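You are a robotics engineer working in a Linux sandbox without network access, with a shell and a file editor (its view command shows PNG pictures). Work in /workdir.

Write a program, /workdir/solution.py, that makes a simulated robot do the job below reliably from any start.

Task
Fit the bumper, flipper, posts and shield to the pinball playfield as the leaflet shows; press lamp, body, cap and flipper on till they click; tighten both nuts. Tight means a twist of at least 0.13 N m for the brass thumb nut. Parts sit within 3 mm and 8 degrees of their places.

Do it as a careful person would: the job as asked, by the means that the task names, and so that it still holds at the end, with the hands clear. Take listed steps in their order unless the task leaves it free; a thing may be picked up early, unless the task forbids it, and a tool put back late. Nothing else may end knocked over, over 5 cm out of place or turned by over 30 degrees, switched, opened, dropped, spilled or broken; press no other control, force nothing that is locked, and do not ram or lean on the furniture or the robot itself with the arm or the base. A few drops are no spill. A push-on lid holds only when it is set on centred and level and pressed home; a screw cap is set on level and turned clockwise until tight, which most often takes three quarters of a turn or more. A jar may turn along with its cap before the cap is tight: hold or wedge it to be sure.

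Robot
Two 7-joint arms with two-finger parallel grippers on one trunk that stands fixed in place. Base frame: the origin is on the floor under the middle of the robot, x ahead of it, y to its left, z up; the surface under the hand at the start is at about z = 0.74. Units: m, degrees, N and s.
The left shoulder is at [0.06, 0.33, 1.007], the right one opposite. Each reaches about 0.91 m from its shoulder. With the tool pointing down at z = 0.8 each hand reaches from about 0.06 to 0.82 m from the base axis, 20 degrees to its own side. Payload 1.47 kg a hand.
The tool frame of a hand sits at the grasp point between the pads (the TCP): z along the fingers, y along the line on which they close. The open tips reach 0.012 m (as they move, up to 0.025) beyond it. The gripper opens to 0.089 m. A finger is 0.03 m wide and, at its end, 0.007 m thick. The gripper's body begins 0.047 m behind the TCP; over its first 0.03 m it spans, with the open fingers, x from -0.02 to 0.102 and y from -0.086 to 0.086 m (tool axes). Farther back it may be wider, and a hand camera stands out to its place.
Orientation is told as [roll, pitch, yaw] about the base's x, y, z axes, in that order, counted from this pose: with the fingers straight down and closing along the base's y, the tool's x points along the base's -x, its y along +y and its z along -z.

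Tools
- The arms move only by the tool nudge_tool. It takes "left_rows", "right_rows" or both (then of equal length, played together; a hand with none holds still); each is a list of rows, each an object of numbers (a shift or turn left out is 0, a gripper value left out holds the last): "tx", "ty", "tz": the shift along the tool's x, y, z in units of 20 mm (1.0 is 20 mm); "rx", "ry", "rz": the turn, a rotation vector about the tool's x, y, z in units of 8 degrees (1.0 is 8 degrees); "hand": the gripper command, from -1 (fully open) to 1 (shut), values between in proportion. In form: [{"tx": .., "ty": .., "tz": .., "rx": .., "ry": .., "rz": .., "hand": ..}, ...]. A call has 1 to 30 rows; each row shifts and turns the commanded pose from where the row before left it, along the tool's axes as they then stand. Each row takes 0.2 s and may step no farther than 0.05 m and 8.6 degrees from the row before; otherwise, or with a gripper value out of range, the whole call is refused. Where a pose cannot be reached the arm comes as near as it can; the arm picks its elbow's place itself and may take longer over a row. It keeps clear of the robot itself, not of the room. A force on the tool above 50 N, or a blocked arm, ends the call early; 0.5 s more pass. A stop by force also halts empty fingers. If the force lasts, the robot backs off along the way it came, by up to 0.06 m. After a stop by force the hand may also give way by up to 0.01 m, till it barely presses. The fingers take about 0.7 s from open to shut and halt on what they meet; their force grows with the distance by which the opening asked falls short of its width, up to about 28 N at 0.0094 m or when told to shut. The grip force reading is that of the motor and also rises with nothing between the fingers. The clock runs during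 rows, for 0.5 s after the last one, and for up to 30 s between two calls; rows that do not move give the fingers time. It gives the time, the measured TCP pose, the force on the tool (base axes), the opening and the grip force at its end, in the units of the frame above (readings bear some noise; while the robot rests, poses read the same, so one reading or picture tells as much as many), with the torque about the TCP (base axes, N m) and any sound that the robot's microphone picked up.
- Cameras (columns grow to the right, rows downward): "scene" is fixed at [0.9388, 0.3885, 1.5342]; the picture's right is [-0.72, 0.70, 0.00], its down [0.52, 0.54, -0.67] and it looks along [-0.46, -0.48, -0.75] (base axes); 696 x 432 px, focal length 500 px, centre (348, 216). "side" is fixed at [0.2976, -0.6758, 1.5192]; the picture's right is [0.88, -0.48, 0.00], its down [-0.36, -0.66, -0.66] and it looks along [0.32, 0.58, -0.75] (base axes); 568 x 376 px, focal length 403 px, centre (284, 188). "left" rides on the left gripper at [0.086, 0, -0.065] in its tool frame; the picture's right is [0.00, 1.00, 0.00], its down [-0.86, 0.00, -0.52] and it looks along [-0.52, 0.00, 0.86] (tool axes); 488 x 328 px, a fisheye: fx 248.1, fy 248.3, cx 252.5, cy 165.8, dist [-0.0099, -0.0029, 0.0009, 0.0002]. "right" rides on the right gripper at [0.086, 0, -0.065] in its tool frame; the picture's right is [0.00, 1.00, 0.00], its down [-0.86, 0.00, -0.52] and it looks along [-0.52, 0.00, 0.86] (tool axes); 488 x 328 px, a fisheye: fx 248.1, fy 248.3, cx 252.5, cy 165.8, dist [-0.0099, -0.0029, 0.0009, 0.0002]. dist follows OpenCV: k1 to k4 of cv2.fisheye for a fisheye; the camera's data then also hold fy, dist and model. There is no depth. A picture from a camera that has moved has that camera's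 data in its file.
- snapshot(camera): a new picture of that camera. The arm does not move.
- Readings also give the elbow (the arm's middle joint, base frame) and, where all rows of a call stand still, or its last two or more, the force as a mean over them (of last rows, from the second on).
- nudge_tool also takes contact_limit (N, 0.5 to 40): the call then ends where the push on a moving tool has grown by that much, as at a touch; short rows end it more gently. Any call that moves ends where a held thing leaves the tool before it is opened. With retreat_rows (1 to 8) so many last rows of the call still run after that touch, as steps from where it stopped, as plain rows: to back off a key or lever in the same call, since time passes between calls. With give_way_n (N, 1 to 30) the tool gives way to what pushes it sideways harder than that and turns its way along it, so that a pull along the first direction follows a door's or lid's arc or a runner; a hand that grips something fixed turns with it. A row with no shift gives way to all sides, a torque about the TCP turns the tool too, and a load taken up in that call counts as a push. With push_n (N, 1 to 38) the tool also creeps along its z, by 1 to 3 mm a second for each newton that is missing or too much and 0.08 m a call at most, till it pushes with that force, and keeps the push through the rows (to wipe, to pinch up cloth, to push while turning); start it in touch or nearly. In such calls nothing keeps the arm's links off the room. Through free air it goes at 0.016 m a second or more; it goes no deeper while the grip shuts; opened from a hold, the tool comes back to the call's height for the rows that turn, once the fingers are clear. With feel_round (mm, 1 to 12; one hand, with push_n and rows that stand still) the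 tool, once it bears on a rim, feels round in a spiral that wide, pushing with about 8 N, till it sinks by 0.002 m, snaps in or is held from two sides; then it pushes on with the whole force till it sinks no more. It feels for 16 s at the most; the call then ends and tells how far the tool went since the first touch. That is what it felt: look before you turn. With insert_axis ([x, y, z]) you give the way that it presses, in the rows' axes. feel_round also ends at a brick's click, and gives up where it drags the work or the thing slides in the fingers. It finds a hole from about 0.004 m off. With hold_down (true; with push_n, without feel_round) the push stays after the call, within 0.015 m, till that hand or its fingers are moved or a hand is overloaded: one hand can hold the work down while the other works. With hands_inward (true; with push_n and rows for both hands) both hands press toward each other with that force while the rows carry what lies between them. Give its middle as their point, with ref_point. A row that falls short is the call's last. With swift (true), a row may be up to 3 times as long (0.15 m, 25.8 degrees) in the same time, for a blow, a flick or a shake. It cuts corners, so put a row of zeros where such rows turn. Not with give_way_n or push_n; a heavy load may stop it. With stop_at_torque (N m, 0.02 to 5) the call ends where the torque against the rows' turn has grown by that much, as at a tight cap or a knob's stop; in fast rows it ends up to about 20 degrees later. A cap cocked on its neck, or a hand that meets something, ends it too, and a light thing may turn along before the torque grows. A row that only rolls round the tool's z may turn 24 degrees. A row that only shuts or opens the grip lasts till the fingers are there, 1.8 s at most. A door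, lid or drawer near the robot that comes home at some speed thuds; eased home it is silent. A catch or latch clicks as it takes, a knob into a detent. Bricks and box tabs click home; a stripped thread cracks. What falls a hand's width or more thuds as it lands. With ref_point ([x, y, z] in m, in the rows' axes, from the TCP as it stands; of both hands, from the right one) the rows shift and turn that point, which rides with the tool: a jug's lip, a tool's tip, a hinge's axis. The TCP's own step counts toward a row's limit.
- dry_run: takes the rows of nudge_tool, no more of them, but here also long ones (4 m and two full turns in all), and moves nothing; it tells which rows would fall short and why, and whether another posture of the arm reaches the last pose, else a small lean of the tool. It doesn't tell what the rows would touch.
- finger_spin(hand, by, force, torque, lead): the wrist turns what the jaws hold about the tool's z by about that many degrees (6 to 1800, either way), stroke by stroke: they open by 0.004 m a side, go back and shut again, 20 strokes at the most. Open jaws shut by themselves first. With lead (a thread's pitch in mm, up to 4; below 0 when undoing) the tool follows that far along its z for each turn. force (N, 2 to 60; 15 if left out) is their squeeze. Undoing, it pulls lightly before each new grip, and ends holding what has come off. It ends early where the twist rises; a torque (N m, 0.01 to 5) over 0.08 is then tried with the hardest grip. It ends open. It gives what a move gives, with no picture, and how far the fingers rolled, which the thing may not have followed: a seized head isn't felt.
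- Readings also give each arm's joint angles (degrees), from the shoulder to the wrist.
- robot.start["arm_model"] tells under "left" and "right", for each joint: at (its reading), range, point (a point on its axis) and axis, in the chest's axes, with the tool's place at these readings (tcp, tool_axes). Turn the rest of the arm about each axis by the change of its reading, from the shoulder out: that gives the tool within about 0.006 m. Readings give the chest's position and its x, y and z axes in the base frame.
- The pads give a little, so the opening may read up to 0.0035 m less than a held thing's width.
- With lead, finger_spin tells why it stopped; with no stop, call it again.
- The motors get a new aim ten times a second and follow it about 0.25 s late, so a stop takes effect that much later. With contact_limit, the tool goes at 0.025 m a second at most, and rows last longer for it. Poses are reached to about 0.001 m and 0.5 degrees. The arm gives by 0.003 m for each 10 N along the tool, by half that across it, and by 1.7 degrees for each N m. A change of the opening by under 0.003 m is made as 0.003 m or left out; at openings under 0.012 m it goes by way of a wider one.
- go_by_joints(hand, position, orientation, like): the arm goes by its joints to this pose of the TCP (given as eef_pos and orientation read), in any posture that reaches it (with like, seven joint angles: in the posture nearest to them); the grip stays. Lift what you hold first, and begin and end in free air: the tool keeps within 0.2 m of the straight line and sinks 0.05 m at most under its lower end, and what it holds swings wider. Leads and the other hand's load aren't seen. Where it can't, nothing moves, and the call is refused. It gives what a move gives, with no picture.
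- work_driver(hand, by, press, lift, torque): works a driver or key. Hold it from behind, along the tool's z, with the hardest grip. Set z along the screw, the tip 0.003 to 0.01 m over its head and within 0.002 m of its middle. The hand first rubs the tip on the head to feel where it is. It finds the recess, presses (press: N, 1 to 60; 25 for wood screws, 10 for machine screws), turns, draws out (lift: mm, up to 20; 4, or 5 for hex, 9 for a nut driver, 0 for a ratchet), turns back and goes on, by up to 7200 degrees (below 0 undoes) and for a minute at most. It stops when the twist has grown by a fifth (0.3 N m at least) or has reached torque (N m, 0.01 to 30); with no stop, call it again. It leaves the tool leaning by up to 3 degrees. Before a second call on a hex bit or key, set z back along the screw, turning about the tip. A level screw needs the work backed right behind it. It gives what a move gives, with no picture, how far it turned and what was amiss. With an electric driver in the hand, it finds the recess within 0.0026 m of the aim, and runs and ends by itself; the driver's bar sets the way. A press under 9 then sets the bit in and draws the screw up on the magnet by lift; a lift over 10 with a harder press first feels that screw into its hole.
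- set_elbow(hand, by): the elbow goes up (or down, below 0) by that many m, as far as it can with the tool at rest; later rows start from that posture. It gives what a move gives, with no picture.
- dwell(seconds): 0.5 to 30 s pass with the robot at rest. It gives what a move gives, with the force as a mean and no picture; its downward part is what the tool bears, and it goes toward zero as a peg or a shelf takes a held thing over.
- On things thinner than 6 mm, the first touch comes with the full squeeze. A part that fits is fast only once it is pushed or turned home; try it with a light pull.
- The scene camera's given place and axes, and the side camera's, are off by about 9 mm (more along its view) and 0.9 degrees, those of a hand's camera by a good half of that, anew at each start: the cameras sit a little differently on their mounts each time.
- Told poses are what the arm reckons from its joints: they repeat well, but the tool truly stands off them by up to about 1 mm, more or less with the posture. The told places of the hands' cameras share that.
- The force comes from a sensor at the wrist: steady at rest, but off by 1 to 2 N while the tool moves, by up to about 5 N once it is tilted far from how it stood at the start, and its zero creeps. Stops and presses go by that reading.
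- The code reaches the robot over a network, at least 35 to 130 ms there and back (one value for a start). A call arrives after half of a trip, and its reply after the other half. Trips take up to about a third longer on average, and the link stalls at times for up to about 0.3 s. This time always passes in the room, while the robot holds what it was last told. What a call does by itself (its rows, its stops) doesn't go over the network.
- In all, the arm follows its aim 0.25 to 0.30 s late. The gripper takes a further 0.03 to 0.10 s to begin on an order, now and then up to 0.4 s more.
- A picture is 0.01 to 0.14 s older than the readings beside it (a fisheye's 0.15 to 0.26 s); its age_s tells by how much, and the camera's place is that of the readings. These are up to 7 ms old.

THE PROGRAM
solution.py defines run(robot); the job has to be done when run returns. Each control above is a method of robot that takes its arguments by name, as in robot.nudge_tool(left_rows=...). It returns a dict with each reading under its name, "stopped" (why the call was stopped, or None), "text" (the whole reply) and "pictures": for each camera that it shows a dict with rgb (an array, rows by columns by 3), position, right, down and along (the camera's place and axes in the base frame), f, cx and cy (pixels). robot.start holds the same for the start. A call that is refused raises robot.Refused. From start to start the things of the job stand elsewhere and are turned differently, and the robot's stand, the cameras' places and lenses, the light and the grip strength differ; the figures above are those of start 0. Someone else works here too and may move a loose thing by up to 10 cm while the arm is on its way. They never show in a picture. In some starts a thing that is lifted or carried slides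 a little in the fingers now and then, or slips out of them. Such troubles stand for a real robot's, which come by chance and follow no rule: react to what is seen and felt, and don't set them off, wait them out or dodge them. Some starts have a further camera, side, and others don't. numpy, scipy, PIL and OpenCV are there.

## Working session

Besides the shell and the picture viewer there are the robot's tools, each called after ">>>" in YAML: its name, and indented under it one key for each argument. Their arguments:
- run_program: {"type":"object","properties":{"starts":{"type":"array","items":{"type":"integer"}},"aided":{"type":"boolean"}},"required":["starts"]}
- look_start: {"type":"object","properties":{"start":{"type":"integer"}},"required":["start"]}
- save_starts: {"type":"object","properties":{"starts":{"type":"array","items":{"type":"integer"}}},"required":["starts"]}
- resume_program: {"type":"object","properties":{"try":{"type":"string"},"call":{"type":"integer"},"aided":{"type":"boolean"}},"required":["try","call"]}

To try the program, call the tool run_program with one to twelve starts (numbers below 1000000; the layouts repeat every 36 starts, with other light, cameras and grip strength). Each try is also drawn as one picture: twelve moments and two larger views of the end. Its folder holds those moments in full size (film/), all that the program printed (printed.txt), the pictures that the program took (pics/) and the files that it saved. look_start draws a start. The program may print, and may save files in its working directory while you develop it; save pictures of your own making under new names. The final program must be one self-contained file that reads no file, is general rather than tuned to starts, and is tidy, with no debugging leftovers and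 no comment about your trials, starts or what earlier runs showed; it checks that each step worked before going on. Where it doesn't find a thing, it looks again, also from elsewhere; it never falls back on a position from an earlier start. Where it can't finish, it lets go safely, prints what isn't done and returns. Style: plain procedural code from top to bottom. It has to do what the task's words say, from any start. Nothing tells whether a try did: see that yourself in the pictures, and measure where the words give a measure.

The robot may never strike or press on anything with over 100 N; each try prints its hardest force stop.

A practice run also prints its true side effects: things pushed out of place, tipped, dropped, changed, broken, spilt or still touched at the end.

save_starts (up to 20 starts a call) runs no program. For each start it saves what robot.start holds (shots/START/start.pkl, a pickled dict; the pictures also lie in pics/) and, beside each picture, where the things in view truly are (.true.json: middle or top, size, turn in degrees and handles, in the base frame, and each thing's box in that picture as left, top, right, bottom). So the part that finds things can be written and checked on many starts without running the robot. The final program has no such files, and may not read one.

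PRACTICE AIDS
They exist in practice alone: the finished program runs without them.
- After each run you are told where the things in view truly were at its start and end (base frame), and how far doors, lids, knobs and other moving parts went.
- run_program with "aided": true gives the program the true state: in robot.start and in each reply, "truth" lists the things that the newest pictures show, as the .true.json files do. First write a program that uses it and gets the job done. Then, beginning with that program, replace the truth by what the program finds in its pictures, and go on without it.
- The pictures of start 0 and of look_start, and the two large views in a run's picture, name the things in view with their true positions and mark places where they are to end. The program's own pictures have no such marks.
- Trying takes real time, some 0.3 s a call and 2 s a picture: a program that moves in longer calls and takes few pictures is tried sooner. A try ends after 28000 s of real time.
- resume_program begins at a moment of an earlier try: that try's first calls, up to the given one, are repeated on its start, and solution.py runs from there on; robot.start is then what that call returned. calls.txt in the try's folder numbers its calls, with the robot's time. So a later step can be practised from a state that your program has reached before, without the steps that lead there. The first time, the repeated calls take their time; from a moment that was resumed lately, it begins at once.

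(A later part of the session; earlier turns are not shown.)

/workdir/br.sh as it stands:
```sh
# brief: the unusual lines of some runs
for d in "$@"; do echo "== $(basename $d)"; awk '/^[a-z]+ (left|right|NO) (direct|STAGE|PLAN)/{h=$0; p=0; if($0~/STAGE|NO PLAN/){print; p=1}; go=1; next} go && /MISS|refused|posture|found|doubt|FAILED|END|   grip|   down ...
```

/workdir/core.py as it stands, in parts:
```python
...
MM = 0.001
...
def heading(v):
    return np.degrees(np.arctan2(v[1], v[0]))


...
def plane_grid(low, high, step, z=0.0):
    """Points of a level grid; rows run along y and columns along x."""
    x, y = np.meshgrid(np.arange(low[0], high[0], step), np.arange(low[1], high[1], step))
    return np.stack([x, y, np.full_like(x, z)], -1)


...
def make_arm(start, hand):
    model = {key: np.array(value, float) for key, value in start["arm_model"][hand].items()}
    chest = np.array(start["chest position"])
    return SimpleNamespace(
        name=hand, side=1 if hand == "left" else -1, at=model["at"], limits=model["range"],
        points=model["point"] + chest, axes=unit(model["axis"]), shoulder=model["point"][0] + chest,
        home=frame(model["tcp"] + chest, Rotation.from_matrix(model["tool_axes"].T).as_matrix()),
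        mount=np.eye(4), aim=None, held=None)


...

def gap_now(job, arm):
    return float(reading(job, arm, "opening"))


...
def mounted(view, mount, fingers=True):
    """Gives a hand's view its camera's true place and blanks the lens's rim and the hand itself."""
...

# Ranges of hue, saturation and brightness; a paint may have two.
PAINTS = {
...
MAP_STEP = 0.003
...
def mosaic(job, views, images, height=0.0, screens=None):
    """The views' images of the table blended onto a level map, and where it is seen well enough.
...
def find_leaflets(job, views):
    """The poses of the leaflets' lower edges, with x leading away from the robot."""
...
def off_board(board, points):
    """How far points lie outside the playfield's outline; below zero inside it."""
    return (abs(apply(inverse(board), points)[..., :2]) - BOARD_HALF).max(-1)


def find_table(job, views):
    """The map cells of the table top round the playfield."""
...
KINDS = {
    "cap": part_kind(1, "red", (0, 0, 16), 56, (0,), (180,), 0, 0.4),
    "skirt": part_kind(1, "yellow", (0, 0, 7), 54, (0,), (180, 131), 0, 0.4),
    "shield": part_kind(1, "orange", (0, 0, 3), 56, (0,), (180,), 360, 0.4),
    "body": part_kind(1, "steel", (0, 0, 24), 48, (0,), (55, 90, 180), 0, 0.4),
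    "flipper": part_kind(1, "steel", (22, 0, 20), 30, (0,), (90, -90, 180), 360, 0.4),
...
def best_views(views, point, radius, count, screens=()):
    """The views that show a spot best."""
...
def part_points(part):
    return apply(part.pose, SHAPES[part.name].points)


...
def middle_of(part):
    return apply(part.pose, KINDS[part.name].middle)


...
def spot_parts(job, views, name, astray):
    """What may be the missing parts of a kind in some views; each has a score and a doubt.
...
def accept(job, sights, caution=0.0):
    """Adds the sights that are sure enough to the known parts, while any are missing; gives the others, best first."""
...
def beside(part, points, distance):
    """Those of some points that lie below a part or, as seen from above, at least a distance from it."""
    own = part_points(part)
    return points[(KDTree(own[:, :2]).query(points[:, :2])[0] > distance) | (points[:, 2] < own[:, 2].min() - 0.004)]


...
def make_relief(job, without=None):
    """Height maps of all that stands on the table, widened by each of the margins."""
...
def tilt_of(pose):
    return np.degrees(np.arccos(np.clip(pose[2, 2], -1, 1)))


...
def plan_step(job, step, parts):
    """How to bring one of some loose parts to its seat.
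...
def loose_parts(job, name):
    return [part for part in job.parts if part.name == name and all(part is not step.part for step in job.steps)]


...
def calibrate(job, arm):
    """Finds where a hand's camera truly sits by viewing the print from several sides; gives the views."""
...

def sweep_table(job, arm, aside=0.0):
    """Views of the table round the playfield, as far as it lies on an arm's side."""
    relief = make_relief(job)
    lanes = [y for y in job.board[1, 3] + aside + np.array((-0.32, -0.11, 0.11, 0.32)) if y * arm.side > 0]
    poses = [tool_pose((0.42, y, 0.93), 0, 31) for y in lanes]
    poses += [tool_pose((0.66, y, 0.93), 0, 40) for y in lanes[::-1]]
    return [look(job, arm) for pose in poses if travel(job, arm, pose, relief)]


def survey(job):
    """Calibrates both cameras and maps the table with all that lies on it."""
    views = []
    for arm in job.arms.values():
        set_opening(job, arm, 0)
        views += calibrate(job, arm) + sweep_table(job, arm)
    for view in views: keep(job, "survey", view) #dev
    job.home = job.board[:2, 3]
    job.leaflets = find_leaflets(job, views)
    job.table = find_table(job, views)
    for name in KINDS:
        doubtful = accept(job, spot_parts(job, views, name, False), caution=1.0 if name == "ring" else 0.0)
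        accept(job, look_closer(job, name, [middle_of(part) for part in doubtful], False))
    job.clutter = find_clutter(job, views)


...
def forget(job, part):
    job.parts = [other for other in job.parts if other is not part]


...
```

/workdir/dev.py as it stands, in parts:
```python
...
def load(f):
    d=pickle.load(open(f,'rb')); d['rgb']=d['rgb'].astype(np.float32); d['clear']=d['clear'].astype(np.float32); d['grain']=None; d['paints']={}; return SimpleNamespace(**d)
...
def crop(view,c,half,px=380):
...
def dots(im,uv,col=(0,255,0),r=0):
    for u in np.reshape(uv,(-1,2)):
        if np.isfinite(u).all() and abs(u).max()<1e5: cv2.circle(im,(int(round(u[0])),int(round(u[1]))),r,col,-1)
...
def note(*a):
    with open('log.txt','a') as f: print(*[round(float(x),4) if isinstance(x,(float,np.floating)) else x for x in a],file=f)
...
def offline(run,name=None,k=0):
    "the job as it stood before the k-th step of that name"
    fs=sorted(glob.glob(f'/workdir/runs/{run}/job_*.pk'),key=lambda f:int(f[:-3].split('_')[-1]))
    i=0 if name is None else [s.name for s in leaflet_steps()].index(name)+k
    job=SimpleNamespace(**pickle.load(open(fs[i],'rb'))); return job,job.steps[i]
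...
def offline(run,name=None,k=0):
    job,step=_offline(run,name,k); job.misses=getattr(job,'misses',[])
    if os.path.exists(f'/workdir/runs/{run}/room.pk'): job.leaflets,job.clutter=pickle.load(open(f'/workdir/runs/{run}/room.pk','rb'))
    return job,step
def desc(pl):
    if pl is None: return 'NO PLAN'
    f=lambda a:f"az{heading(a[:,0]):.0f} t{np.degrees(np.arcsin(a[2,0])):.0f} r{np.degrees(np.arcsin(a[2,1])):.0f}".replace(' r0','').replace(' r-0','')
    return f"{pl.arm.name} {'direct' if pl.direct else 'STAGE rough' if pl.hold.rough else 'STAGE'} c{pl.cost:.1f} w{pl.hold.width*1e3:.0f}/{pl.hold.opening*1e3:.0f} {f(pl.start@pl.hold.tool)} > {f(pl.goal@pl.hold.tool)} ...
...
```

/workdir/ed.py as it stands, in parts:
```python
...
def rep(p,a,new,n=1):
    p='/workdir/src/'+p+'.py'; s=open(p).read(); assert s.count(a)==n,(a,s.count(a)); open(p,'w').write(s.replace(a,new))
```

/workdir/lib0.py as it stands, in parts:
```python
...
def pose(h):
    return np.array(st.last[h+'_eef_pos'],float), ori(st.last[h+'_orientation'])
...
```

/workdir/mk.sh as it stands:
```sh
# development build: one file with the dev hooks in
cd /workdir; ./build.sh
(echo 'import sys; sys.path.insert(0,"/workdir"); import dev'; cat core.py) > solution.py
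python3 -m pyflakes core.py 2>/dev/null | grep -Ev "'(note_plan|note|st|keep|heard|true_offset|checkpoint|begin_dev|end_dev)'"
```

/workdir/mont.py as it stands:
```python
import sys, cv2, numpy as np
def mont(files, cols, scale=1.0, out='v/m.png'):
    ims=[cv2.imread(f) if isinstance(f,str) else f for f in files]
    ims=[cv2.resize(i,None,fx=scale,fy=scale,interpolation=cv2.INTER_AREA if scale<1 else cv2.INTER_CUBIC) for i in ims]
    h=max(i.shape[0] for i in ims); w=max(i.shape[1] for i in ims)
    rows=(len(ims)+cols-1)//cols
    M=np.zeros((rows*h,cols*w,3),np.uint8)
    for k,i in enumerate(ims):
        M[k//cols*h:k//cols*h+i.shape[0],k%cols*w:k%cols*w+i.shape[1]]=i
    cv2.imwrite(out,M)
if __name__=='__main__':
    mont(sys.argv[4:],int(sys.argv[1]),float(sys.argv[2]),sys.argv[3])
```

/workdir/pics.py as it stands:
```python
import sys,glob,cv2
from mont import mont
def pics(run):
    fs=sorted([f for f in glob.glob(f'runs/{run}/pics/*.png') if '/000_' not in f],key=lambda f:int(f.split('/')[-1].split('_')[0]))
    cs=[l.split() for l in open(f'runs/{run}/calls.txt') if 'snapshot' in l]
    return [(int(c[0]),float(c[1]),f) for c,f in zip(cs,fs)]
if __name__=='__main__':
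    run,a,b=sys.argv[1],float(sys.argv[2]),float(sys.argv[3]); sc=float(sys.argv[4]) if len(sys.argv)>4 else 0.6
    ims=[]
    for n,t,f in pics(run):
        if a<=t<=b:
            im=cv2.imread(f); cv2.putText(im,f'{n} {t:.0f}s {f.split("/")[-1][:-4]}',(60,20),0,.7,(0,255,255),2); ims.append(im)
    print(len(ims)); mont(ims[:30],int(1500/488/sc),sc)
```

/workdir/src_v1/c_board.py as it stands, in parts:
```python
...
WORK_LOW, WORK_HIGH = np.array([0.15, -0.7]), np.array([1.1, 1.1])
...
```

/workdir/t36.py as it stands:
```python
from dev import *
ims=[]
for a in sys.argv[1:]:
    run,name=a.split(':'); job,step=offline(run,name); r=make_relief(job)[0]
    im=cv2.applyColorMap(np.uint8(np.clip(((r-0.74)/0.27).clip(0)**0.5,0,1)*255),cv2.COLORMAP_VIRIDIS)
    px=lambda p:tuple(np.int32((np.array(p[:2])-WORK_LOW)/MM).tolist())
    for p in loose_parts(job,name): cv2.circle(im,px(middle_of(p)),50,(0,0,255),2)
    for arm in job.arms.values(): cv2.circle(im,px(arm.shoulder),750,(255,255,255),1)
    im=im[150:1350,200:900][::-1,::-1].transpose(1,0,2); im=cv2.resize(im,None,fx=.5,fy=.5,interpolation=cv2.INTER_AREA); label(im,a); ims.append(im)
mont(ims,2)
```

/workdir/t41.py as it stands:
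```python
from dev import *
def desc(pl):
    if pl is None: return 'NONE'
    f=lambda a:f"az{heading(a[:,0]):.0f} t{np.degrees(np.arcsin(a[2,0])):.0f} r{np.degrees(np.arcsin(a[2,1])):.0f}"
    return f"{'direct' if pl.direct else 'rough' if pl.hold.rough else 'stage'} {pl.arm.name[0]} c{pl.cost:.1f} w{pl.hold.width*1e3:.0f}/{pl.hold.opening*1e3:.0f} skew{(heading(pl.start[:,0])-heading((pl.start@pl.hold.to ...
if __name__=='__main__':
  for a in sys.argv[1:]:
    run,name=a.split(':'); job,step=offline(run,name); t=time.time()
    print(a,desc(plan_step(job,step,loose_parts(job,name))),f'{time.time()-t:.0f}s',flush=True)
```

```bash
cd /workdir && cat dev.py replay.py; ls runs/026_start140/*.pk runs/026_start169/*.pk
```

```text
import sys,pickle,time
sys.path.insert(0,'/workdir')
from core import *
np.set_printoptions(precision=3,suppress=True,linewidth=200)
def save(name,view,/,**k):
    d=dict(vars(view)); d['rgb']=view.rgb.astype(np.uint8); d['clear']=view.clear.astype(np.uint8); d['grain']=None; d['paints']={}; d.update(k)
    pickle.dump(d,open(name+'.pkl','wb'))
def load(f):
    d=pickle.load(open(f,'rb')); d['rgb']=d['rgb'].astype(np.float32); d['clear']=d['clear'].astype(np.float32); d['grain']=None; d['paints']={}; return SimpleNamespace(**d)
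def begin(robot):
    job=SimpleNamespace(robot=robot,state=robot.start,settled=False,arms={h:make_arm(robot.start,h) for h in HANDS})
    for a in job.arms.values(): a.aim=tool_now(job,a)
    return job
def go(job,arm,pose):
    q,ok=solve_joints(arm,pose[None])
    if not ok[0]: print('no ik',pose[:3,3]); return False
    return swing(job,arm,pose,q[0])
def park(job,arm): go(job,arm,tool_pose((0.33,0.5*arm.side,1.08),30*arm.side,0))
def calib(job,arm,board):
    c=board[:3,3]; az=heading(c-arm.shoulder); out=unit((c-arm.shoulder)*(1,1,0))
    views=[]
    for tilts,spins,d in [((5,15,25,35),(-90,0,90),0.13),((35,45,55),(90,0,-90),0.15)]:
        for t in tilts:
            p=tool_pose(c,az,t)@shift(z=-d)
            if solve_joints(arm,(shift(*out*0.02)@p)[None])[1][0]: break
        for s in spins:
            if go(job,arm,p@turn('z',s)):
                views.append(look(job,arm)); save(f'cal_{arm.name}_{len(views)}',views[-1])
    tr=[locate_print(v,board) for v in views]
    print([(int(t.count),round(float(t.share),2)) for t in tr])
    ok=[i for i,t in enumerate(tr) if t.share>0.4]
    arm.mount,b,sw=fit_mount([views[i] for i in ok],[tr[i] for i in ok])
    print(arm.name,'mount',untwist(arm.mount),'board',untwist(b),sw*1000)
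    return b
def first_board(job):
    return max((match_print(make_view(job.robot.start['pictures'][h])) for h in HANDS),key=lambda r:r[1])[0]
def crop(view,c,half,px=380):
    "virtual pinhole looking at c; returns image and a projector"
    c=np.array(c,float); d=unit(c-view.pose[:3,3]); r=unit(np.cross(view.pose[:3,1],d)) if abs(d[2])>0.95 else unit(np.cross(d,UP)); dn=np.cross(d,r)
    g=plane_grid((-half,-half),(half-1e-9,half-1e-9),2*half/px)
    uv=project(view,c+g[...,:1]*r+g[...,1:2]*dn).astype(np.float32)
    im=cv2.remap(view.rgb,uv,None,cv2.INTER_CUBIC).clip(0,255).astype(np.uint8)[...,::-1].copy()
    D=np.linalg.norm(c-view.pose[:3,3])
    def pr(P):
        q=np.asarray(P)-view.pose[:3,3]; s=D/(q@d)
        return np.stack([(q@r*s+half)/(2*half)*px,(q@dn*s+half)/(2*half)*px],-1)
    return im,pr
def dots(im,uv,col=(0,255,0),r=0):
    for u in np.reshape(uv,(-1,2)):
        if np.isfinite(u).all() and abs(u).max()<1e5: cv2.circle(im,(int(round(u[0])),int(round(u[1]))),r,col,-1)
def label(im,t,y=12,col=(255,255,255)): cv2.putText(im,str(t),(3,y),0,.42,(0,0,0),3); cv2.putText(im,str(t),(3,y),0,.42,col)
from mont import mont
import os
def start_no(): return int(os.getcwd().split('start')[-1].split('_')[0])
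def elevation(v,T,lo=(-0.02,-0.005),hi=(0.02,0.055),step=0.00015,gamma=0.7,tick=0.005):
    "picture laid on the vertical plane through T's z axis facing the camera"
    c=apply(inverse(T),v.pose[:3,3]); r=unit(np.cross(UP,c))
    g=plane_grid(lo,hi,step)[::-1]; P=g[...,:1]*r+g[...,1:2]*UP
    im=cv2.remap(v.rgb,project(v,apply(T,P)).astype(np.float32),None,cv2.INTER_CUBIC).clip(0,255); im=(255*(im/255)**gamma).astype(np.uint8)[...,::-1].copy()
    for x in np.arange(np.ceil(lo[0]/tick-1e-6)*tick,hi[0],tick):
        for y in np.arange(np.ceil(lo[1]/tick-1e-6)*tick,hi[1],tick):
            big=abs(round(x/tick))%2==0 and abs(round(y/tick))%2==0
            dots(im,[((x-lo[0])/step,len(g)-1-(y-lo[1])/step)],(0,0,255) if big else (0,255,0),1 if big else 0)
    label(im,f'el {np.degrees(np.arctan2(c[2]-0.02,np.hypot(*c[:2]))):.0f} d {np.linalg.norm(c):.2f}')
    return im
def overlay(v,shape,pose,px=320,half=None,text=None):
    c=apply(pose,(shape.centres.max(0)+shape.centres.min(0))/2); half=half or np.linalg.norm(np.ptp(shape.centres,axis=0))*0.5
    im,pr=crop(v,c,half,px); pts=outline_in(v,shape,pose)[0]; dots(im,pr(apply(pose,pts)),(255,0,255),1)
    if text is not None: label(im,text)
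    return im
def tune(make,p0,sets,slack=(3,3,3,5,5,5),rounds=4,sig=1.5):
    "sets: list of [views,pose]; fits shape parameters"
    p=np.array(p0,float)+0.013
    for it in range(rounds):
        S=make(p); D=[]
        for i in range(len(p)):
            for e in (1e-4,-1e-4):
                q=p.copy(); q[i]+=e; S2=make(q)
                if len(S2.points)==len(S.points): break
            D.append((S2.points-S.points)/e)
        D=np.array(D); E=[]
        for k,st in enumerate(sets):
            st[1]=fit_shape(st[0],S,st[1],slack)[1]
            for v in st[0]:
                ch=seen_edges(S,apply(inverse(st[1]),v.pose[:3,3])); E.append((k,v,D[:,ch],find_shape_edges(v,S,st[1],3 if it<2 else 1.5)))
        def cost(x):
            d=x[:len(p)]; T=[st[1]@twist(x[len(p)+6*k:][:6]) for k,st in enumerate(sets)]
            return np.concatenate([(p+d-p0)/sig,x[len(p):]/3]+[w*soften(2*((project(v,apply(T[k],P+np.tensordot(d,DD,1)))-px)*ac).sum(1)) for k,v,DD,(P,px,ac,w) in E])
        x=least_squares(cost,np.zeros(len(p)+6*len(sets)),method='lm',max_nfev=300).x; p+=x[:len(p)]
        for k,st in enumerate(sets): st[1]=st[1]@twist(x[len(p)+6*k:][:6])
        print(p.round(2),[round(float(np.mean([edge_scores(v,make(p),st[1])[0] for v in st[0]])),3) for st in sets])
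    return make(p)
NAMES=dict(spring='skirt spring',skirt='yellow bumper skirt',ring='kicker ring',lamp='orange bumper lamp',body='white bumper body',cap='red bumper cap',flipper='flipper bat',post='green star post',shield='orange slingshot shield',nut='brass thumb nut')
KIND={v:k for k,v in NAMES.items()}
def truth_poses(t):
    k=KIND[t['name']]; c=t['centre']; y=t['yaw']
    if k=='ring': return [upright(*c,y+a)@turn('x',t['tilt'])@shift(z=-0.022) for a in (0,180)]
    if k=='lamp': return [upright(*c[:2],0.7462,a)@turn('y',89)@shift(z=-0.013) for a in range(0,360,15)]
    if k=='flipper': return [upright(*c[:2],0.74,y)@shift(0.0222,0.0125)@turn('z',210)]
    if k=='shield': return [upright(*c[:2],0.758,y)@shift(0.0063,0.006)]
    return [upright(*c[:2],0.74)]
def good_views(vs,c,n=3):
    def q(v):
        if sample(v.clear,project(v,c+lifted(arc((0,0),0.03,12)[0]))).min()<0.9: return 9
        d=v.pose[:3,3]-c; return np.linalg.norm(d)**2/d[2]
    return [v for v in sorted(vs,key=q)[:n] if q(v)<1]
import glob
def survey_data(s):
    o=pickle.load(open(f'runs/009_start{s}/out.pkl','rb'))
    vs=[load(f) for f in sorted(glob.glob(f'runs/009_start{s}/s_*.pkl'))]
    vs=[v for v in vs if v.pose[1,3]<o['left'][1,3]+0.36]
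    vs+=[mounted(v,o['m'+v.hand]) for v in map(load,sorted(glob.glob(f'runs/009_start{s}/cal_*.pkl')))]
    return o,vs
import builtins
def note(*a):
    with open('log.txt','a') as f: print(*[round(float(x),4) if isinstance(x,(float,np.floating)) else x for x in a],file=f)
builtins.note=note; builtins.save=save
def known_job(robot,s=None):
    "job with offline survey results"
    s=start_no() if s is None else s
    st=pickle.load(open(f'/workdir/shots/{s}/start.pkl','rb'))
    job=pickle.load(open(f'/workdir/v/job{s}.pkl','rb')); o=pickle.load(open(f'/workdir/runs/009_start{s}/out.pkl','rb'))
    job.robot=robot; job.state=robot.start; job.settled=False; job.arms={h:make_arm(st,h) for h in HANDS}; job.clutter=np.zeros((0,3))
    for a in job.arms.values(): a.aim=tool_now(job,a); a.mount=o['m'+a.name]
    job.steps=leaflet_steps()
    for p in job.parts:
        p.placed=False; t=tilt_of(p.pose); t=min(KINDS[p.name].tilts,key=lambda x:abs(x-t))
        p.pose=resting(p.name,apply(p.pose,KINDS[p.name].middle),heading(p.pose[:,0]) if t==0 else heading(p.pose[:,2])+90,t,REST_HEIGHT*(p.name=='shield'))
    return job
def tru(job,cam,names=None):
    r=job.robot.snapshot(camera=cam)
    for t in r.get('truth',[]):
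        if names is None or any(n in t['name'] for n in names): note('   truth',t['name'],(apply(inverse(job.board),t['centre'])*1000).round(1),t['yaw'],t['tilt'],(np.array(t['foot_top_z'])-0.774)*1000)
def st(job,arm,tag):
    s=job.state; p=arm.held
    z=untwist(inverse(job.board)@tool_now(job,arm)@p.in_hand)[:3] if p is not None else apply(inverse(job.board),apply(tool_now(job,arm),(0,0,tip_reach(reading(job,arm,'opening')))))*1000
    note('  ',tag,z.round(1),'F',reading(job,arm,'force'),'op',reading(job,arm,'opening'),[l[:160] if 'force on the tool changed' not in l else 'touch' for l in s['text'].split('\n') if not l.startswith(('left','right','chest','clock','stops so'))])
builtins.st=st
def keep(job,tag,view,part=None,**k):
    job.kept=getattr(job,'kept',0)+1
    if part is not None: k.update(name=part.name,part=part.pose)
    save(f'{job.kept:03}_{part.name if part else ""}_{tag}',view,board=getattr(job,'board',None),**k)
builtins.keep=keep; builtins.probe=lambda *a:None
class Tap:
    "counts calls and remembers the newest truth"
    def __init__(s,robot): s.r=robot; s.start=robot.start; s.Refused=robot.Refused; s.truth=robot.start.get('truth',[]); s.n=0
    def __getattr__(s,k):
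        def f(**a):
            r=getattr(s.r,k)(**a); s.n+=1
            if k=='snapshot': s.truth=r.get('truth',[])
            return r
        return f
T0=time.time()
def begin_dev(job): job.robot=Tap(job.robot)
def heard(job):
    l=[l[:110] for l in job.state['text'].split('\n') if l.startswith('heard') and 'snap' not in l or l.startswith('stopped') and 'as much as was asked' not in l and 'it sank' not in l]
    if l: note('   !!',job.robot.n,l)
BOX={'flipper':apply(inverse(shift(0.0222,0.0125)@turn('z',210)),(0,0,0.011)),'shield':(-0.0063,-0.006,0.0015),'ring':(0,0,0.022),'spring':(0,0,0.0045)}
def true_offset(job,name,pose,about):
    c=apply(pose,BOX.get(name,(0,0,SHAPES[name].points[:,2].max()/2)))
    T=[t for t in job.robot.truth if t['name']==NAMES[name]]
    if not T: return ''
    t=min(T,key=lambda t:np.linalg.norm(t['centre']-c)); return f"true {((t['centre']-c)@about[:3,:3]*1e3).round(1)} tilt {t['tilt']}"
def checkpoint(job):
    d={k:v for k,v in vars(job).items() if k not in('robot','state')}
    pickle.dump(d,open(f'job_{job.robot.n:03}.pk','wb'))
def end_dev(job):
    note('END',[s.name for s in job.steps if not s.done],'clock',job.state['clock'],'real',round(time.time()-T0),'cpu',round(time.process_time()))
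_keep=keep
def keep(job,tag,view,part=None,**k): _keep(job,tag,view,part,truth=job.robot.truth,**k)
for f in (begin_dev,heard,true_offset,checkpoint,end_dev,keep): setattr(builtins,f.__name__,f)
def resume(robot,d,n):
    job=SimpleNamespace(**pickle.load(open(f'/workdir/runs/{d}/job_{n:03}.pk','rb')))
    job.robot=Tap(robot); job.robot.n=n; job.state=robot.start
    if 'left_eef_pos' not in job.state: job.state=job.robot.dwell(seconds=0.5)
    return job
def offline(run,name=None,k=0):
    "the job as it stood before the k-th step of that name"
    fs=sorted(glob.glob(f'/workdir/runs/{run}/job_*.pk'),key=lambda f:int(f[:-3].split('_')[-1]))
    i=0 if name is None else [s.name for s in leaflet_steps()].index(name)+k
    job=SimpleNamespace(**pickle.load(open(fs[i],'rb'))); return job,job.steps[i]
_offline=offline
def offline(run,name=None,k=0):
    job,step=_offline(run,name,k); job.misses=getattr(job,'misses',[])
    if os.path.exists(f'/workdir/runs/{run}/room.pk'): job.leaflets,job.clutter=pickle.load(open(f'/workdir/runs/{run}/room.pk','rb'))
    return job,step
def desc(pl):
    if pl is None: return 'NO PLAN'
    f=lambda a:f"az{heading(a[:,0]):.0f} t{np.degrees(np.arcsin(a[2,0])):.0f} r{np.degrees(np.arcsin(a[2,1])):.0f}".replace(' r0','').replace(' r-0','')
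    return f"{pl.arm.name} {'direct' if pl.direct else 'STAGE rough' if pl.hold.rough else 'STAGE'} c{pl.cost:.1f} w{pl.hold.width*1e3:.0f}/{pl.hold.opening*1e3:.0f} {f(pl.start@pl.hold.tool)} > {f(pl.goal@pl.hold.tool)} tilt {tilt_of(pl.start):.0f}>{tilt_of(pl.goal):.0f}"
def note_plan(job,step,plan):
    note(step.name,desc(plan),'t',job.state['clock'],'n',job.robot.n)
    if job.misses or plan is None or not plan.direct: pickle.dump({k:v for k,v in vars(job).items() if k not in('robot','state')},open(f'mid_{job.robot.n:03}.pk','wb'))
builtins.note_plan=note_plan
def tumble(job,name,angle,G):
    "test: turns a part over and lets it fall"
    if not loose_parts(job,name): return
    part=loose_parts(job,name)[0]; relief=make_relief(job,part); job.misses=[]; job.clicked=False
    spots=free_spots(job,relief); yaw0=np.random.RandomState(job.robot.n).randint(360)
    def ends(hold):
        out=[]
        if name=='flipper' and hold.width<0.05: return [shift(z=5)]
        for way in (1,-1):
            pose=twist((0,0,0,*way*angle*(part.pose@hold.tool)[:3,1]))@part.pose; P=apply(pose,SHAPES[name].points)
            pose=shift(*-P[:,:2].mean(0),-P[:,2].min())@pose
            if tilt_of(pose)>tilt_of(part.pose)+40: out+=[upright(*s,TABLE_Z+0.015,y+yaw0)@pose for s in spots for y in range(0,360,60)]
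        return out or [shift(z=5)]
    plan=plan_move(job,relief,part,ends,direct=False)
    note('TUMBLE',name,desc(plan))
    if plan: plan.gap=0.01; G['move_part'](job,next(s for s in job.steps if s.name==name and not s.done),plan)
builtins.tumble=tumble
def begin_dev(job): job.robot=Tap(job.robot); builtins.JOB=job
builtins.begin_dev=begin_dev
_resume=resume
def resume(*a):
    builtins.JOB=_resume(*a); return builtins.JOB
from dev import *
import json
from pics import pics
builtins.note=lambda *a:print(*a); builtins.true_offset=lambda *a:''; builtins.keep=lambda *a,**k:None; builtins.JOB=None
def raw(f,opening=0.0):
    p=json.load(open(f[:-4]+'.json')); p['rgb']=cv2.imread(f)[...,::-1]
    v=make_view(p); v.hand=f[:-4].split('_')[-1]; v.tool=v.told@inverse(CAMERA_IN_TOOL); v.opening=opening
    return v
def rebuild(run,last):
    "job after the survey, whose last picture is call number last"
    P={n:f for n,t,f in pics(run)}
    c=f'runs/{run}/rebuilt.pk'
    if os.path.exists(c): job=pickle.load(open(c,'rb'))
    else:
        st=pickle.load(open('shots/0/start.pkl','rb'))
        job=SimpleNamespace(arms={h:make_arm(st,h) for h in HANDS},steps=leaflet_steps(),parts=[],misses=[],leaflets=[],clutter=np.zeros((0,3)),table=np.ones(plane_grid(WORK_LOW,WORK_HIGH,MAP_STEP).shape[:2],np.uint8))
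        job.board=max((match_print(raw(f'runs/{run}/pics/000_{h}.png')) for h in HANDS),key=lambda m:m[1])[0]
        views=[]
        for h,arm in job.arms.items():
            vs=[mounted(raw(f),np.eye(4)) for n,f in P.items() if n<=last and h in f]
            tr=[locate_print(v,job.board) for v in vs[:6]]
            arm.mount,b=fit_mount(*zip(*[(v,t) for v,t in zip(vs,tr) if t.share>0.4])); job.board=upright(*b[:3,3],heading(b[:,0])); arm.aim=park_pose(arm)
            views+=[mounted(v,arm.mount) for v in vs]
        job.home=job.board[:2,3]; job.leaflets=find_leaflets(job,views); job.table=find_table(job,views)
        for name in KINDS: accept(job,spot_parts(job,views,name,False))
        job.clutter=find_clutter(job,views); pickle.dump(job,open(c,'wb'))
    def view(n,opening=0.0):
        v=raw(P[n],opening); return mounted(v,job.arms[v.hand].mount)
    return job,view
def fitted(job,k):
    "marks the first k steps as done"
    for s in job.steps[:k]:
        s.part=loose_parts(job,s.name)[0]; s.done=True
    move_board(job,job.board)
runs/026_start140/job_078.pk
runs/026_start140/job_105.pk
runs/026_start140/job_126.pk
runs/026_start140/job_149.pk
runs/026_start140/job_185.pk
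runs/026_start140/job_360.pk
runs/026_start140/job_496.pk
runs/026_start140/job_547.pk
runs/026_start140/job_568.pk
runs/026_start140/job_589.pk
runs/026_start140/job_612.pk
runs/026_start140/job_635.pk
runs/026_start140/job_730.pk
runs/026_start140/mid_185.pk
runs/026_start140/mid_196.pk
runs/026_start140/mid_216.pk
runs/026_start140/mid_236.pk
runs/026_start140/mid_256.pk
runs/026_start140/mid_276.pk
runs/026_start140/mid_296.pk
runs/026_start140/mid_304.pk
runs/026_start140/mid_312.pk
runs/026_start140/mid_320.pk
runs/026_start140/mid_328.pk
runs/026_start140/mid_336.pk
runs/026_start140/mid_344.pk
runs/026_start140/mid_352.pk
runs/026_start169/job_081.pk
runs/026_start169/job_110.pk
runs/026_start169/job_131.pk
runs/026_start169/job_156.pk
runs/026_start169/job_235.pk
runs/026_start169/job_297.pk
runs/026_start169/job_324.pk
runs/026_start169/job_369.pk
runs/026_start169/job_390.pk
runs/026_start169/job_411.pk
runs/026_start169/job_650.pk
runs/026_start169/job_675.pk
runs/026_start169/job_811.pk
runs/026_start169/mid_156.pk
runs/026_start169/mid_252.pk
runs/026_start169/mid_455.pk
runs/026_start169/mid_482.pk
runs/026_start169/mid_496.pk
runs/026_start169/mid_510.pk
runs/026_start169/mid_524.pk
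runs/026_start169/mid_538.pk
runs/026_start169/mid_552.pk
runs/026_start169/mid_566.pk
runs/026_start169/mid_580.pk
runs/026_start169/mid_594.pk
runs/026_start169/mid_608.pk
runs/026_start169/mid_622.pk
runs/026_start169/mid_636.pk
```

```bash
cd /workdir && cat > e1.py <<'EOF'
from ed import *
rep('b_arm',"mount=np.eye(4), aim=None, held=None)","mount=np.eye(4), gains=np.ones(3), aim=None, held=None)")
rep('b_arm',"""    \"\"\"A picture from a hand at rest, with the camera's corrected place.\"\"\"""","""    \"\"\"A picture from a hand at rest, with the camera's place and colours corrected.\"\"\"""")
rep('b_arm',"""gap_now(job, arm)
    return mounted(view, arm.mount)""","""gap_now(job, arm)
    view.rgb *= arm.gains
    return mounted(view, arm.mount)""")
rep('i_look','''def sweep_table(job, arm, aside=0.0):''','''def balance_colours(job, arm, views):
    """Takes a hand camera's colour cast out of its views, going by the table's wood round the playfield."""
    colours, seen = mosaic(job, views, (view.rgb for view in views))
    wood = colours[seen & (abs(off_board(job.board, plane_grid(WORK_LOW, WORK_HIGH, MAP_STEP)) - 0.05) < 0.03)] + 1
    if len(wood):
        arm.gains = np.clip(WOOD_TINT / np.median(wood / wood[:, 1:2], 0), 0.8, 1.25)
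    for view in views:
        view.rgb *= arm.gains
    note("gains", arm.gains) #dev


def sweep_table(job, arm, aside=0.0):''')
rep('i_look','''        views += calibrate(job, arm) + sweep_table(job, arm)
''','''        own = calibrate(job, arm) + sweep_table(job, arm)
        if own:
            balance_colours(job, arm, own)
        views += own
''')
rep('f_find','''# Ranges of hue''','''WOOD_TINT = np.array([1.214, 1.0, 0.753])

# Ranges of hue''')
EOF
python3 e1.py; sh mk.sh; grep -n "paints\b\|\.grain" src/c_board.py src/d_calib.py src/e_shapes.py | head -20
cat > t70.py <<'EOF'
from replay import *
for run in sys.argv[1:]:
    job,step=offline(run); vs=[load(f) for f in sorted(glob.glob(f'runs/{run}/*_survey.pkl'))]
    old={(p.name,tuple(middle_of(p)[:2].round(3))):round(float(p.score),2) for p in job.parts}; t0=job.table.sum(); l0=len(job.leaflets)
    job.table=np.ones_like(job.table); job.parts=[]; job.leaflets=[]; job.clutter=np.zeros((0,3))
    builtins.note=lambda *a:None
    for h,arm in job.arms.items():
        arm.gains=np.ones(3); balance_colours(job,arm,[v for v in vs if v.hand==h])
    job.leaflets=find_leaflets(job,vs); job.table=find_table(job,vs)
    for name in KINDS: accept(job,spot_parts(job,vs,name,False))
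    out=[]
    for p in job.parts:
        m=[(np.linalg.norm(np.array(k[1])-middle_of(p)[:2]),s) for k,s in old.items() if k[0]==p.name]
        d,s=min(m,default=(9,0)); out.append(f"{p.name[:3]} {s}>{p.score:.2f}"+('!' if d>0.004 else ''))
    print(run,[a.gains.round(2) for a in job.arms.values()],t0,job.table.sum(),l0,len(job.leaflets),len(job.parts),' '.join(out),flush=True)
EOF
nproc; for r in 184 140 169 104 121 146 151 158 163 172 175 178; do echo 026_start$r; done | xargs -P 4 -n 1 python3 t70.py
```

```text
src/e_shapes.py:15:    hoops, paints, paint = [], [], None
src/e_shapes.py:23:        paints += [paint] * count
src/e_shapes.py:29:    paints = np.repeat(paints, len(points))
src/e_shapes.py:34:        centres=((middles[1:] + middles[:-1]) / 2).reshape(-1, 3), normals=facing, paints=paints,
src/e_shapes.py:38:        sharp=((facing[first] * facing[second]).sum(1) < 0.72) | (paints[first] != paints[second]))
src/e_shapes.py:142:    if view.grain is None:
src/e_shapes.py:147:        view.grain = np.dstack([yy - xx, -2 * xy]) * (view.clear / (xx + yy + floor))[..., None]
src/e_shapes.py:148:    return view.grain
2
026_start169 [array([1.03, 1.  , 0.97]), array([1.03, 1.  , 0.98])] 63736 63771 2 2 13 cap 0.84>0.84 ski 0.79>0.79 shi 0.72>0.73 bod 0.76>0.74 fli 0.73>0.72 pos 0.62>0.62 pos 0.49>0.47 pos 0.46>0.44 nut 0.72>0.72 nut 0.68>0.68 lam 0.4>0.41 rin 0.73>0.60 spr 0.52>0.51
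026_start184 [array([1.17, 1.  , 0.93]), array([0.97, 1.  , 1.03])] 26690 71974 0 2 13 cap 0>0.82! ski 0>0.86! shi 0.52>0.71 bod 0.65>0.78 fli 0.74>0.79 pos 0.52>0.54 pos 0.51>0.52 pos 0.49>0.51 nut 0.77>0.76 nut 0.72>0.70 lam 0>0.43! rin 0.27>0.34! spr 0.38>0.48
026_start140 [array([1.01, 1.  , 0.98]), array([1.03, 1.  , 0.96])] 67619 67675 2 2 13 cap 0.87>0.87 ski 0.81>0.81 shi 0.71>0.72 bod 0.47>0.46 fli 0.8>0.79 pos 0.53>0.51 pos 0.47>0.48 pos 0.44>0.43 nut 0.79>0.79 nut 0.7>0.70 lam 0.43>0.45 rin 0.56>0.60 spr 0.47>0.47
026_start104 [array([0.98, 1.  , 1.  ]), array([0.97, 1.  , 1.01])] 67898 67879 2 2 13 cap 0.87>0.87 ski 0.82>0.82 shi 0.74>0.72 bod 0.53>0.54 fli 0.75>0.75 pos 0.46>0.46 pos 0.38>0.38 pos 0.32>0.33 nut 0.77>0.77 nut 0.67>0.68 lam 0.44>0.44 rin 0.56>0.49 spr 0.46>0.46
026_start121 [array([0.99, 1.  , 1.01]), array([0.97, 1.  , 1.01])] 64510 64507 2 2 13 cap 0.81>0.81 ski 0.83>0.84 shi 0.73>0.72 bod 0.65>0.68 fli 0.77>0.78 pos 0.7>0.70 pos 0.47>0.49 pos 0.45>0.46 nut 0.7>0.70 nut 0.59>0.62 lam 0.38>0.38 rin 0.56>0.48 spr 0.34>0.34
026_start151 [array([1.02, 1.  , 0.97]), array([1.07, 1.  , 0.93])] 62720 62793 2 2 13 cap 0.8>0.80 ski 0.78>0.78 shi 0.71>0.74 bod 0.69>0.67 fli 0.79>0.78 pos 0.68>0.67 pos 0.53>0.53 pos 0.51>0.50 nut 0.72>0.70 nut 0.72>0.66 lam 0.37>0.38 rin 0.55>0.37 spr 0.49>0.48
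026_start146 [array([0.98, 1.  , 1.  ]), array([1.03, 1.  , 0.98])] 65166 65145 2 2 13 cap 0.83>0.83 ski 0.86>0.86 shi 0.71>0.72 bod 0.81>0.81 fli 0.78>0.78 pos 0.69>0.69 pos 0.52>0.51 pos 0.49>0.49 nut 0.76>0.76 nut 0.66>0.66 lam 0.38>0.39 rin 0.5>0.40 spr 0.38>0.38
026_start158 [array([0.99, 1.  , 1.  ]), array([1.02, 1.  , 0.97])] 72110 72136 2 2 13 cap 0.84>0.84 ski 0.76>0.76 shi 0.66>0.66 bod 0.81>0.81 fli 0.82>0.81 pos 0.55>0.55 pos 0.54>0.53 pos 0.38>0.38 nut 0.71>0.71 nut 0.65>0.65 lam 0.43>0.43 rin 0.56>0.43 spr 0.59>0.59
026_start163 [array([1.08, 1.  , 0.95]), array([1.05, 1.  , 0.97])] 70964 71168 2 2 13 cap 0.78>0.78 ski 0.84>0.84 shi 0.7>0.75 bod 0.71>0.67 fli 0.68>0.67 pos 0.66>0.66 pos 0.64>0.63 pos 0.54>0.52 nut 0.7>0.67 nut 0.64>0.61 lam 0.32>0.34 rin 0.47>0.40 spr 0.45>0.44
026_start175 [array([1.02, 1.  , 1.04]), array([1.03, 1.  , 0.99])] 70105 70087 3 3 13 cap 0.72>0.73 ski 0.78>0.78 shi 0.67>0.69 bod 0.75>0.75 fli 0.73>0.74 pos 0.74>0.73 pos 0.62>0.63 pos 0.56>0.55 nut 0.73>0.72 nut 0.71>0.70 lam 0.48>0.47 rin 0.43>0.39 spr 0.53>0.53
026_start172 [array([0.98, 1.  , 0.99]), array([0.97, 1.  , 1.02])] 65803 65801 2 2 13 cap 0.84>0.84 ski 0.8>0.80 shi 0.74>0.73 bod 0.77>0.78 fli 0.82>0.83 pos 0.56>0.57 pos 0.48>0.49 pos 0.45>0.47 nut 0.72>0.72 nut 0.57>0.58 lam 0.43>0.43 rin 0.44>0.38 spr 0.43>0.43
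026_start178 [array([1.04, 1.  , 0.95]), array([1.  , 1.  , 0.99])] 71128 71150 2 2 13 cap 0.86>0.86 ski 0.68>0.67 shi 0.68>0.69 bod 0.68>0.64 fli 0.74>0.73 pos 0.65>0.65 pos 0.54>0.54 pos 0.5>0.50 nut 0.67>0.69 nut 0.67>0.67 lam 0.4>0.42 rin 0.41>0.36 spr 0.38>0.36
```

```bash
cd /workdir && python3 t36.py 026_start140:body 026_start104:body; python3 t41.py 026_start140:body 026_start104:body; ls v/*.png | head -3; cat mont.py
```

```text
026_start140:body NONE 1s
026_start104:body direct l c8.9 w48/55 skew-0 az15 t57 r-0 -> az38 t57 r-0 tilt 0 0s
v/cl0.png
v/cl1.png
v/cl10.png
import sys, cv2, numpy as np
def mont(files, cols, scale=1.0, out='v/m.png'):
    ims=[cv2.imread(f) if isinstance(f,str) else f for f in files]
    ims=[cv2.resize(i,None,fx=scale,fy=scale,interpolation=cv2.INTER_AREA if scale<1 else cv2.INTER_CUBIC) for i in ims]
    h=max(i.shape[0] for i in ims); w=max(i.shape[1] for i in ims)
    rows=(len(ims)+cols-1)//cols
    M=np.zeros((rows*h,cols*w,3),np.uint8)
    for k,i in enumerate(ims):
        M[k//cols*h:k//cols*h+i.shape[0],k%cols*w:k%cols*w+i.shape[1]]=i
    cv2.imwrite(out,M)
if __name__=='__main__':
    mont(sys.argv[4:],int(sys.argv[1]),float(sys.argv[2]),sys.argv[3])
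```

View /workdir/v/m.png

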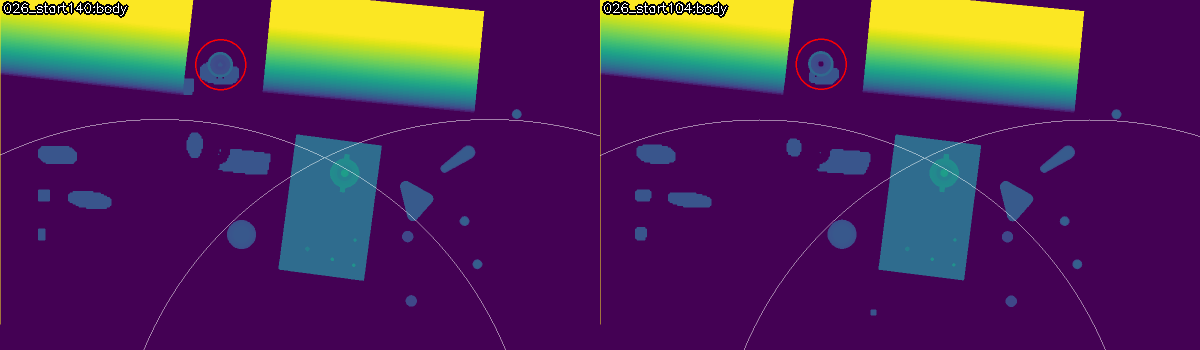

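```bash
cd /workdir && cat > t71.py <<'EOF'
from replay import *
run='026_start140'
job,step=offline(run,'body'); b=loose_parts(job,'body')[0]; print(middle_of(b))
vs=[load(f) for f in sorted(glob.glob(f'runs/{run}/*_survey.pkl'))]
ims=[crop(v,middle_of(b),0.1)[0] for v in best_views(vs,middle_of(b),0.03,1)]
ims+=[crop(load(f'runs/{run}/0{n}__close.pkl'),middle_of(b),0.1)[0] for n in (36,37)]
mont(ims,3)
print(desc(plan_step(job,step,[b])))
c=job.clutter
for d in (0.006,0.008,0.012,0.03):
    job.clutter=beside(b,c,d); print(d,desc(plan_step(job,step,[b])))
EOF
python3 t71.py; N=14 sh br.sh runs/026_start140
```

```text
[0.92  0.209 0.764]
NO PLAN
0.006 NO PLAN
0.008 NO PLAN
0.012 left direct c11.2 w48/55 az0 t51 > az-98 t51 tilt 0>0
0.03 left direct c6.5 w48/55 az15 t51 > az-98 t51 tilt 0>0
== 026_start140
lamp right direct c6.3 w13/27 az-90 t-0 > az98 t90 tilt 90>0 t 244.5 n 149
 feel [-71.4 18.5 23.8] F [-1.2 0.9 0.5] op 0.0124 
body NO PLAN t 301.9 n 185
 found body 0.84 [0.921 0.209 0.764] 0 true [1. -1. -0.4] tilt 0
body NO PLAN t 320.2 n 196
 found body 0.82 [0.921 0.209 0.764] 0 true [1. -1. -0.5] tilt 0
body NO PLAN t 357.1 n 216
 found body 0.83 [0.921 0.209 0.764] 0 true [1.2 -1. -0.5] tilt 0
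body NO PLAN t 390.9 n 236
 found body 0.83 [0.921 0.209 0.764] 0 true [1.1 -0.9 -0.6] tilt 0
body NO PLAN t 427.7 n 256
 found body 0.83 [0.921 0.209 0.764] 0 true [0.9 -1.1 -0.5] tilt 0
body NO PLAN t 463.6 n 276
 found body 0.82 [0.921 0.209 0.764] 0 true [0.9 -1. -0.5] tilt 0
```

View /workdir/v/m.png

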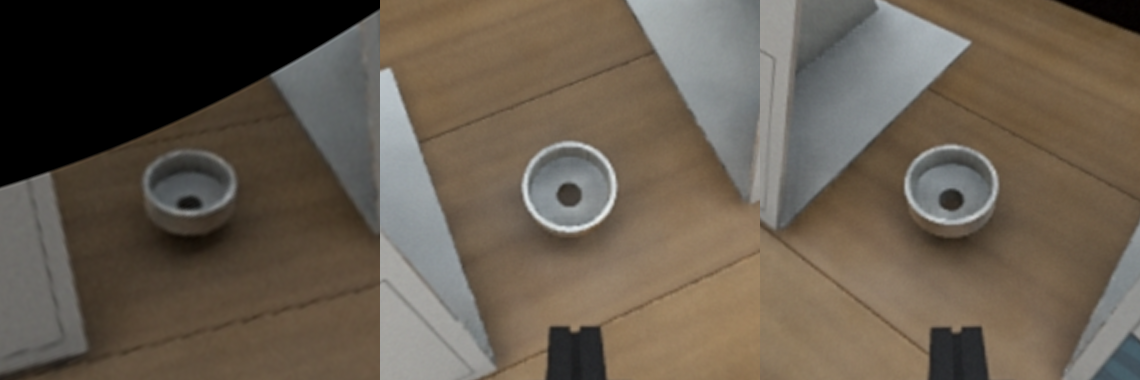

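```bash
cd /workdir && cat > t72.py <<'EOF'
from replay import *
run='026_start169'
job=SimpleNamespace(**pickle.load(open(f'runs/{run}/mid_455.pk','rb'))); step=next(s for s in job.steps if not s.done)
b=loose_parts(job,'post')[0]; print(middle_of(b),tilt_of(b.pose),heading(b.pose[:,2]))
fs=sorted(glob.glob(f'runs/{run}/*_close.pkl'))
vs=[load(f) for f in fs[-3:-1]]
ims=[crop(v,middle_of(b),0.08)[0] for v in vs]
r=make_relief(job,b)[0]; c=np.int32((middle_of(b)[:2]-WORK_LOW)/MM)
im=cv2.applyColorMap(np.uint8(np.clip(((r-0.74)/0.04).clip(0),0,1)*255),cv2.COLORMAP_VIRIDIS); dots(im,(part_points(b)[:,:2]-WORK_LOW)/MM,(0,0,255))
ims.append(cv2.resize(im[c[1]-80:c[1]+80,c[0]-80:c[0]+80][::-1,::-1].transpose(1,0,2),(380,380)))
mont(ims,3)
print(desc(plan_step(job,step,[b])))
sh=loose_parts(job,'shield')[0]; forget(job,sh)
print(desc(plan_step(job,step,[b])))
EOF
python3 t72.py; N=30 sh br.sh runs/026_start169
```

```text
[ 0.56  -0.325  0.748] 89.99660792904413 77.14156480083157
NO PLAN
right STAGE rough c5.1 w15/22 az-103 t-10 > az47 t-10 tilt 90>90
== 026_start169
lamp left STAGE c4.7 w13/27 az-66 t-28 > az45 t-29 tilt 90>90 t 238.6 n 156
 found lamp 0.61 [0.526 0.172 0.746] 90 true [0.3 -0.3 0.4] tilt 90
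lamp left direct c5.4 w13/27 az-134 t64 > az90 t-26 tilt 90>0 t 288.9 n 187
 top [-71.8 19.4 50.6] F [-0.1 -0.2 0.4] op 0.0 T
body right direct c1.7 w48/62 az30 t10 > az14 t10 tilt 0>0 t 356.7 n 235
 MISS False 0.0619
 found body 0.8 [0.597 0.151 0.764] 0 true [-0.3 0.5 -0.4] tilt 0
body right direct c1.7 w48/62 az45 t10 > az14 t10 tilt 0>0 t 383.1 n 252
 top [-72.2 20.2 52.8] F [-0.3 0. 0.5] op 0.0363 T
flipper right direct c3.9 w77/88 az-140 t10 > az14 t10 tilt 0>0 t 482.7 n 324
 top [95.9 -45.9 26.3] F [-0.6 0.1 0.4] op 0.0 T
post left direct c1.9 w15/29 az-45 t-0 > az-31 t-0 tilt 0>0 t 599.9 n 411
 !! 423 ['heard: thud', 'stopped in row 8 (left hand): the held thing left the tool
 MISS False 0.0
 doubt post 0.35 [0.561 -0.326 0.748] 90
 found post 0.47 [0.56 -0.325 0.748] 90 true [-0.8 -1.5 -0.5] tilt 94
post NO PLAN t 663.1 n 455
 found post 0.5 [0.56 -0.325 0.749] 90 true [-1. -1.5 -0.5] tilt 94
post NO PLAN t 706.8 n 482
 found post 0.5 [0.56 -0.325 0.749] 90 true [-1.1 -1.5 -0.5] tilt 94
post NO PLAN t 727.8 n 496
 found post 0.49 [0.56 -0.326 0.748] 90 true [-0.5 -1.5 -0.5] tilt 94
post NO PLAN t 747.6 n 510
 found post 0.49 [0.56 -0.326 0.749] 90 true [-0.8 -1.5 -0.3] tilt 94
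post NO PLAN t 769.2 n 524
 found post 0.49 [0.56 -0.325 0.749] 90 true [-1. -1.5 -0.5] tilt 94
post NO PLAN t 791.3 n 538
 found post 0.5 [0.56 -0.326 0.749] 90 true [-0.8 -1.5 -0.3] tilt 94
post NO PLAN t 812.0 n 552
 found post 0.51 [0.56 -0.325 0.748] 90 true [-0.5 -1.5 -0.5] tilt 94
```

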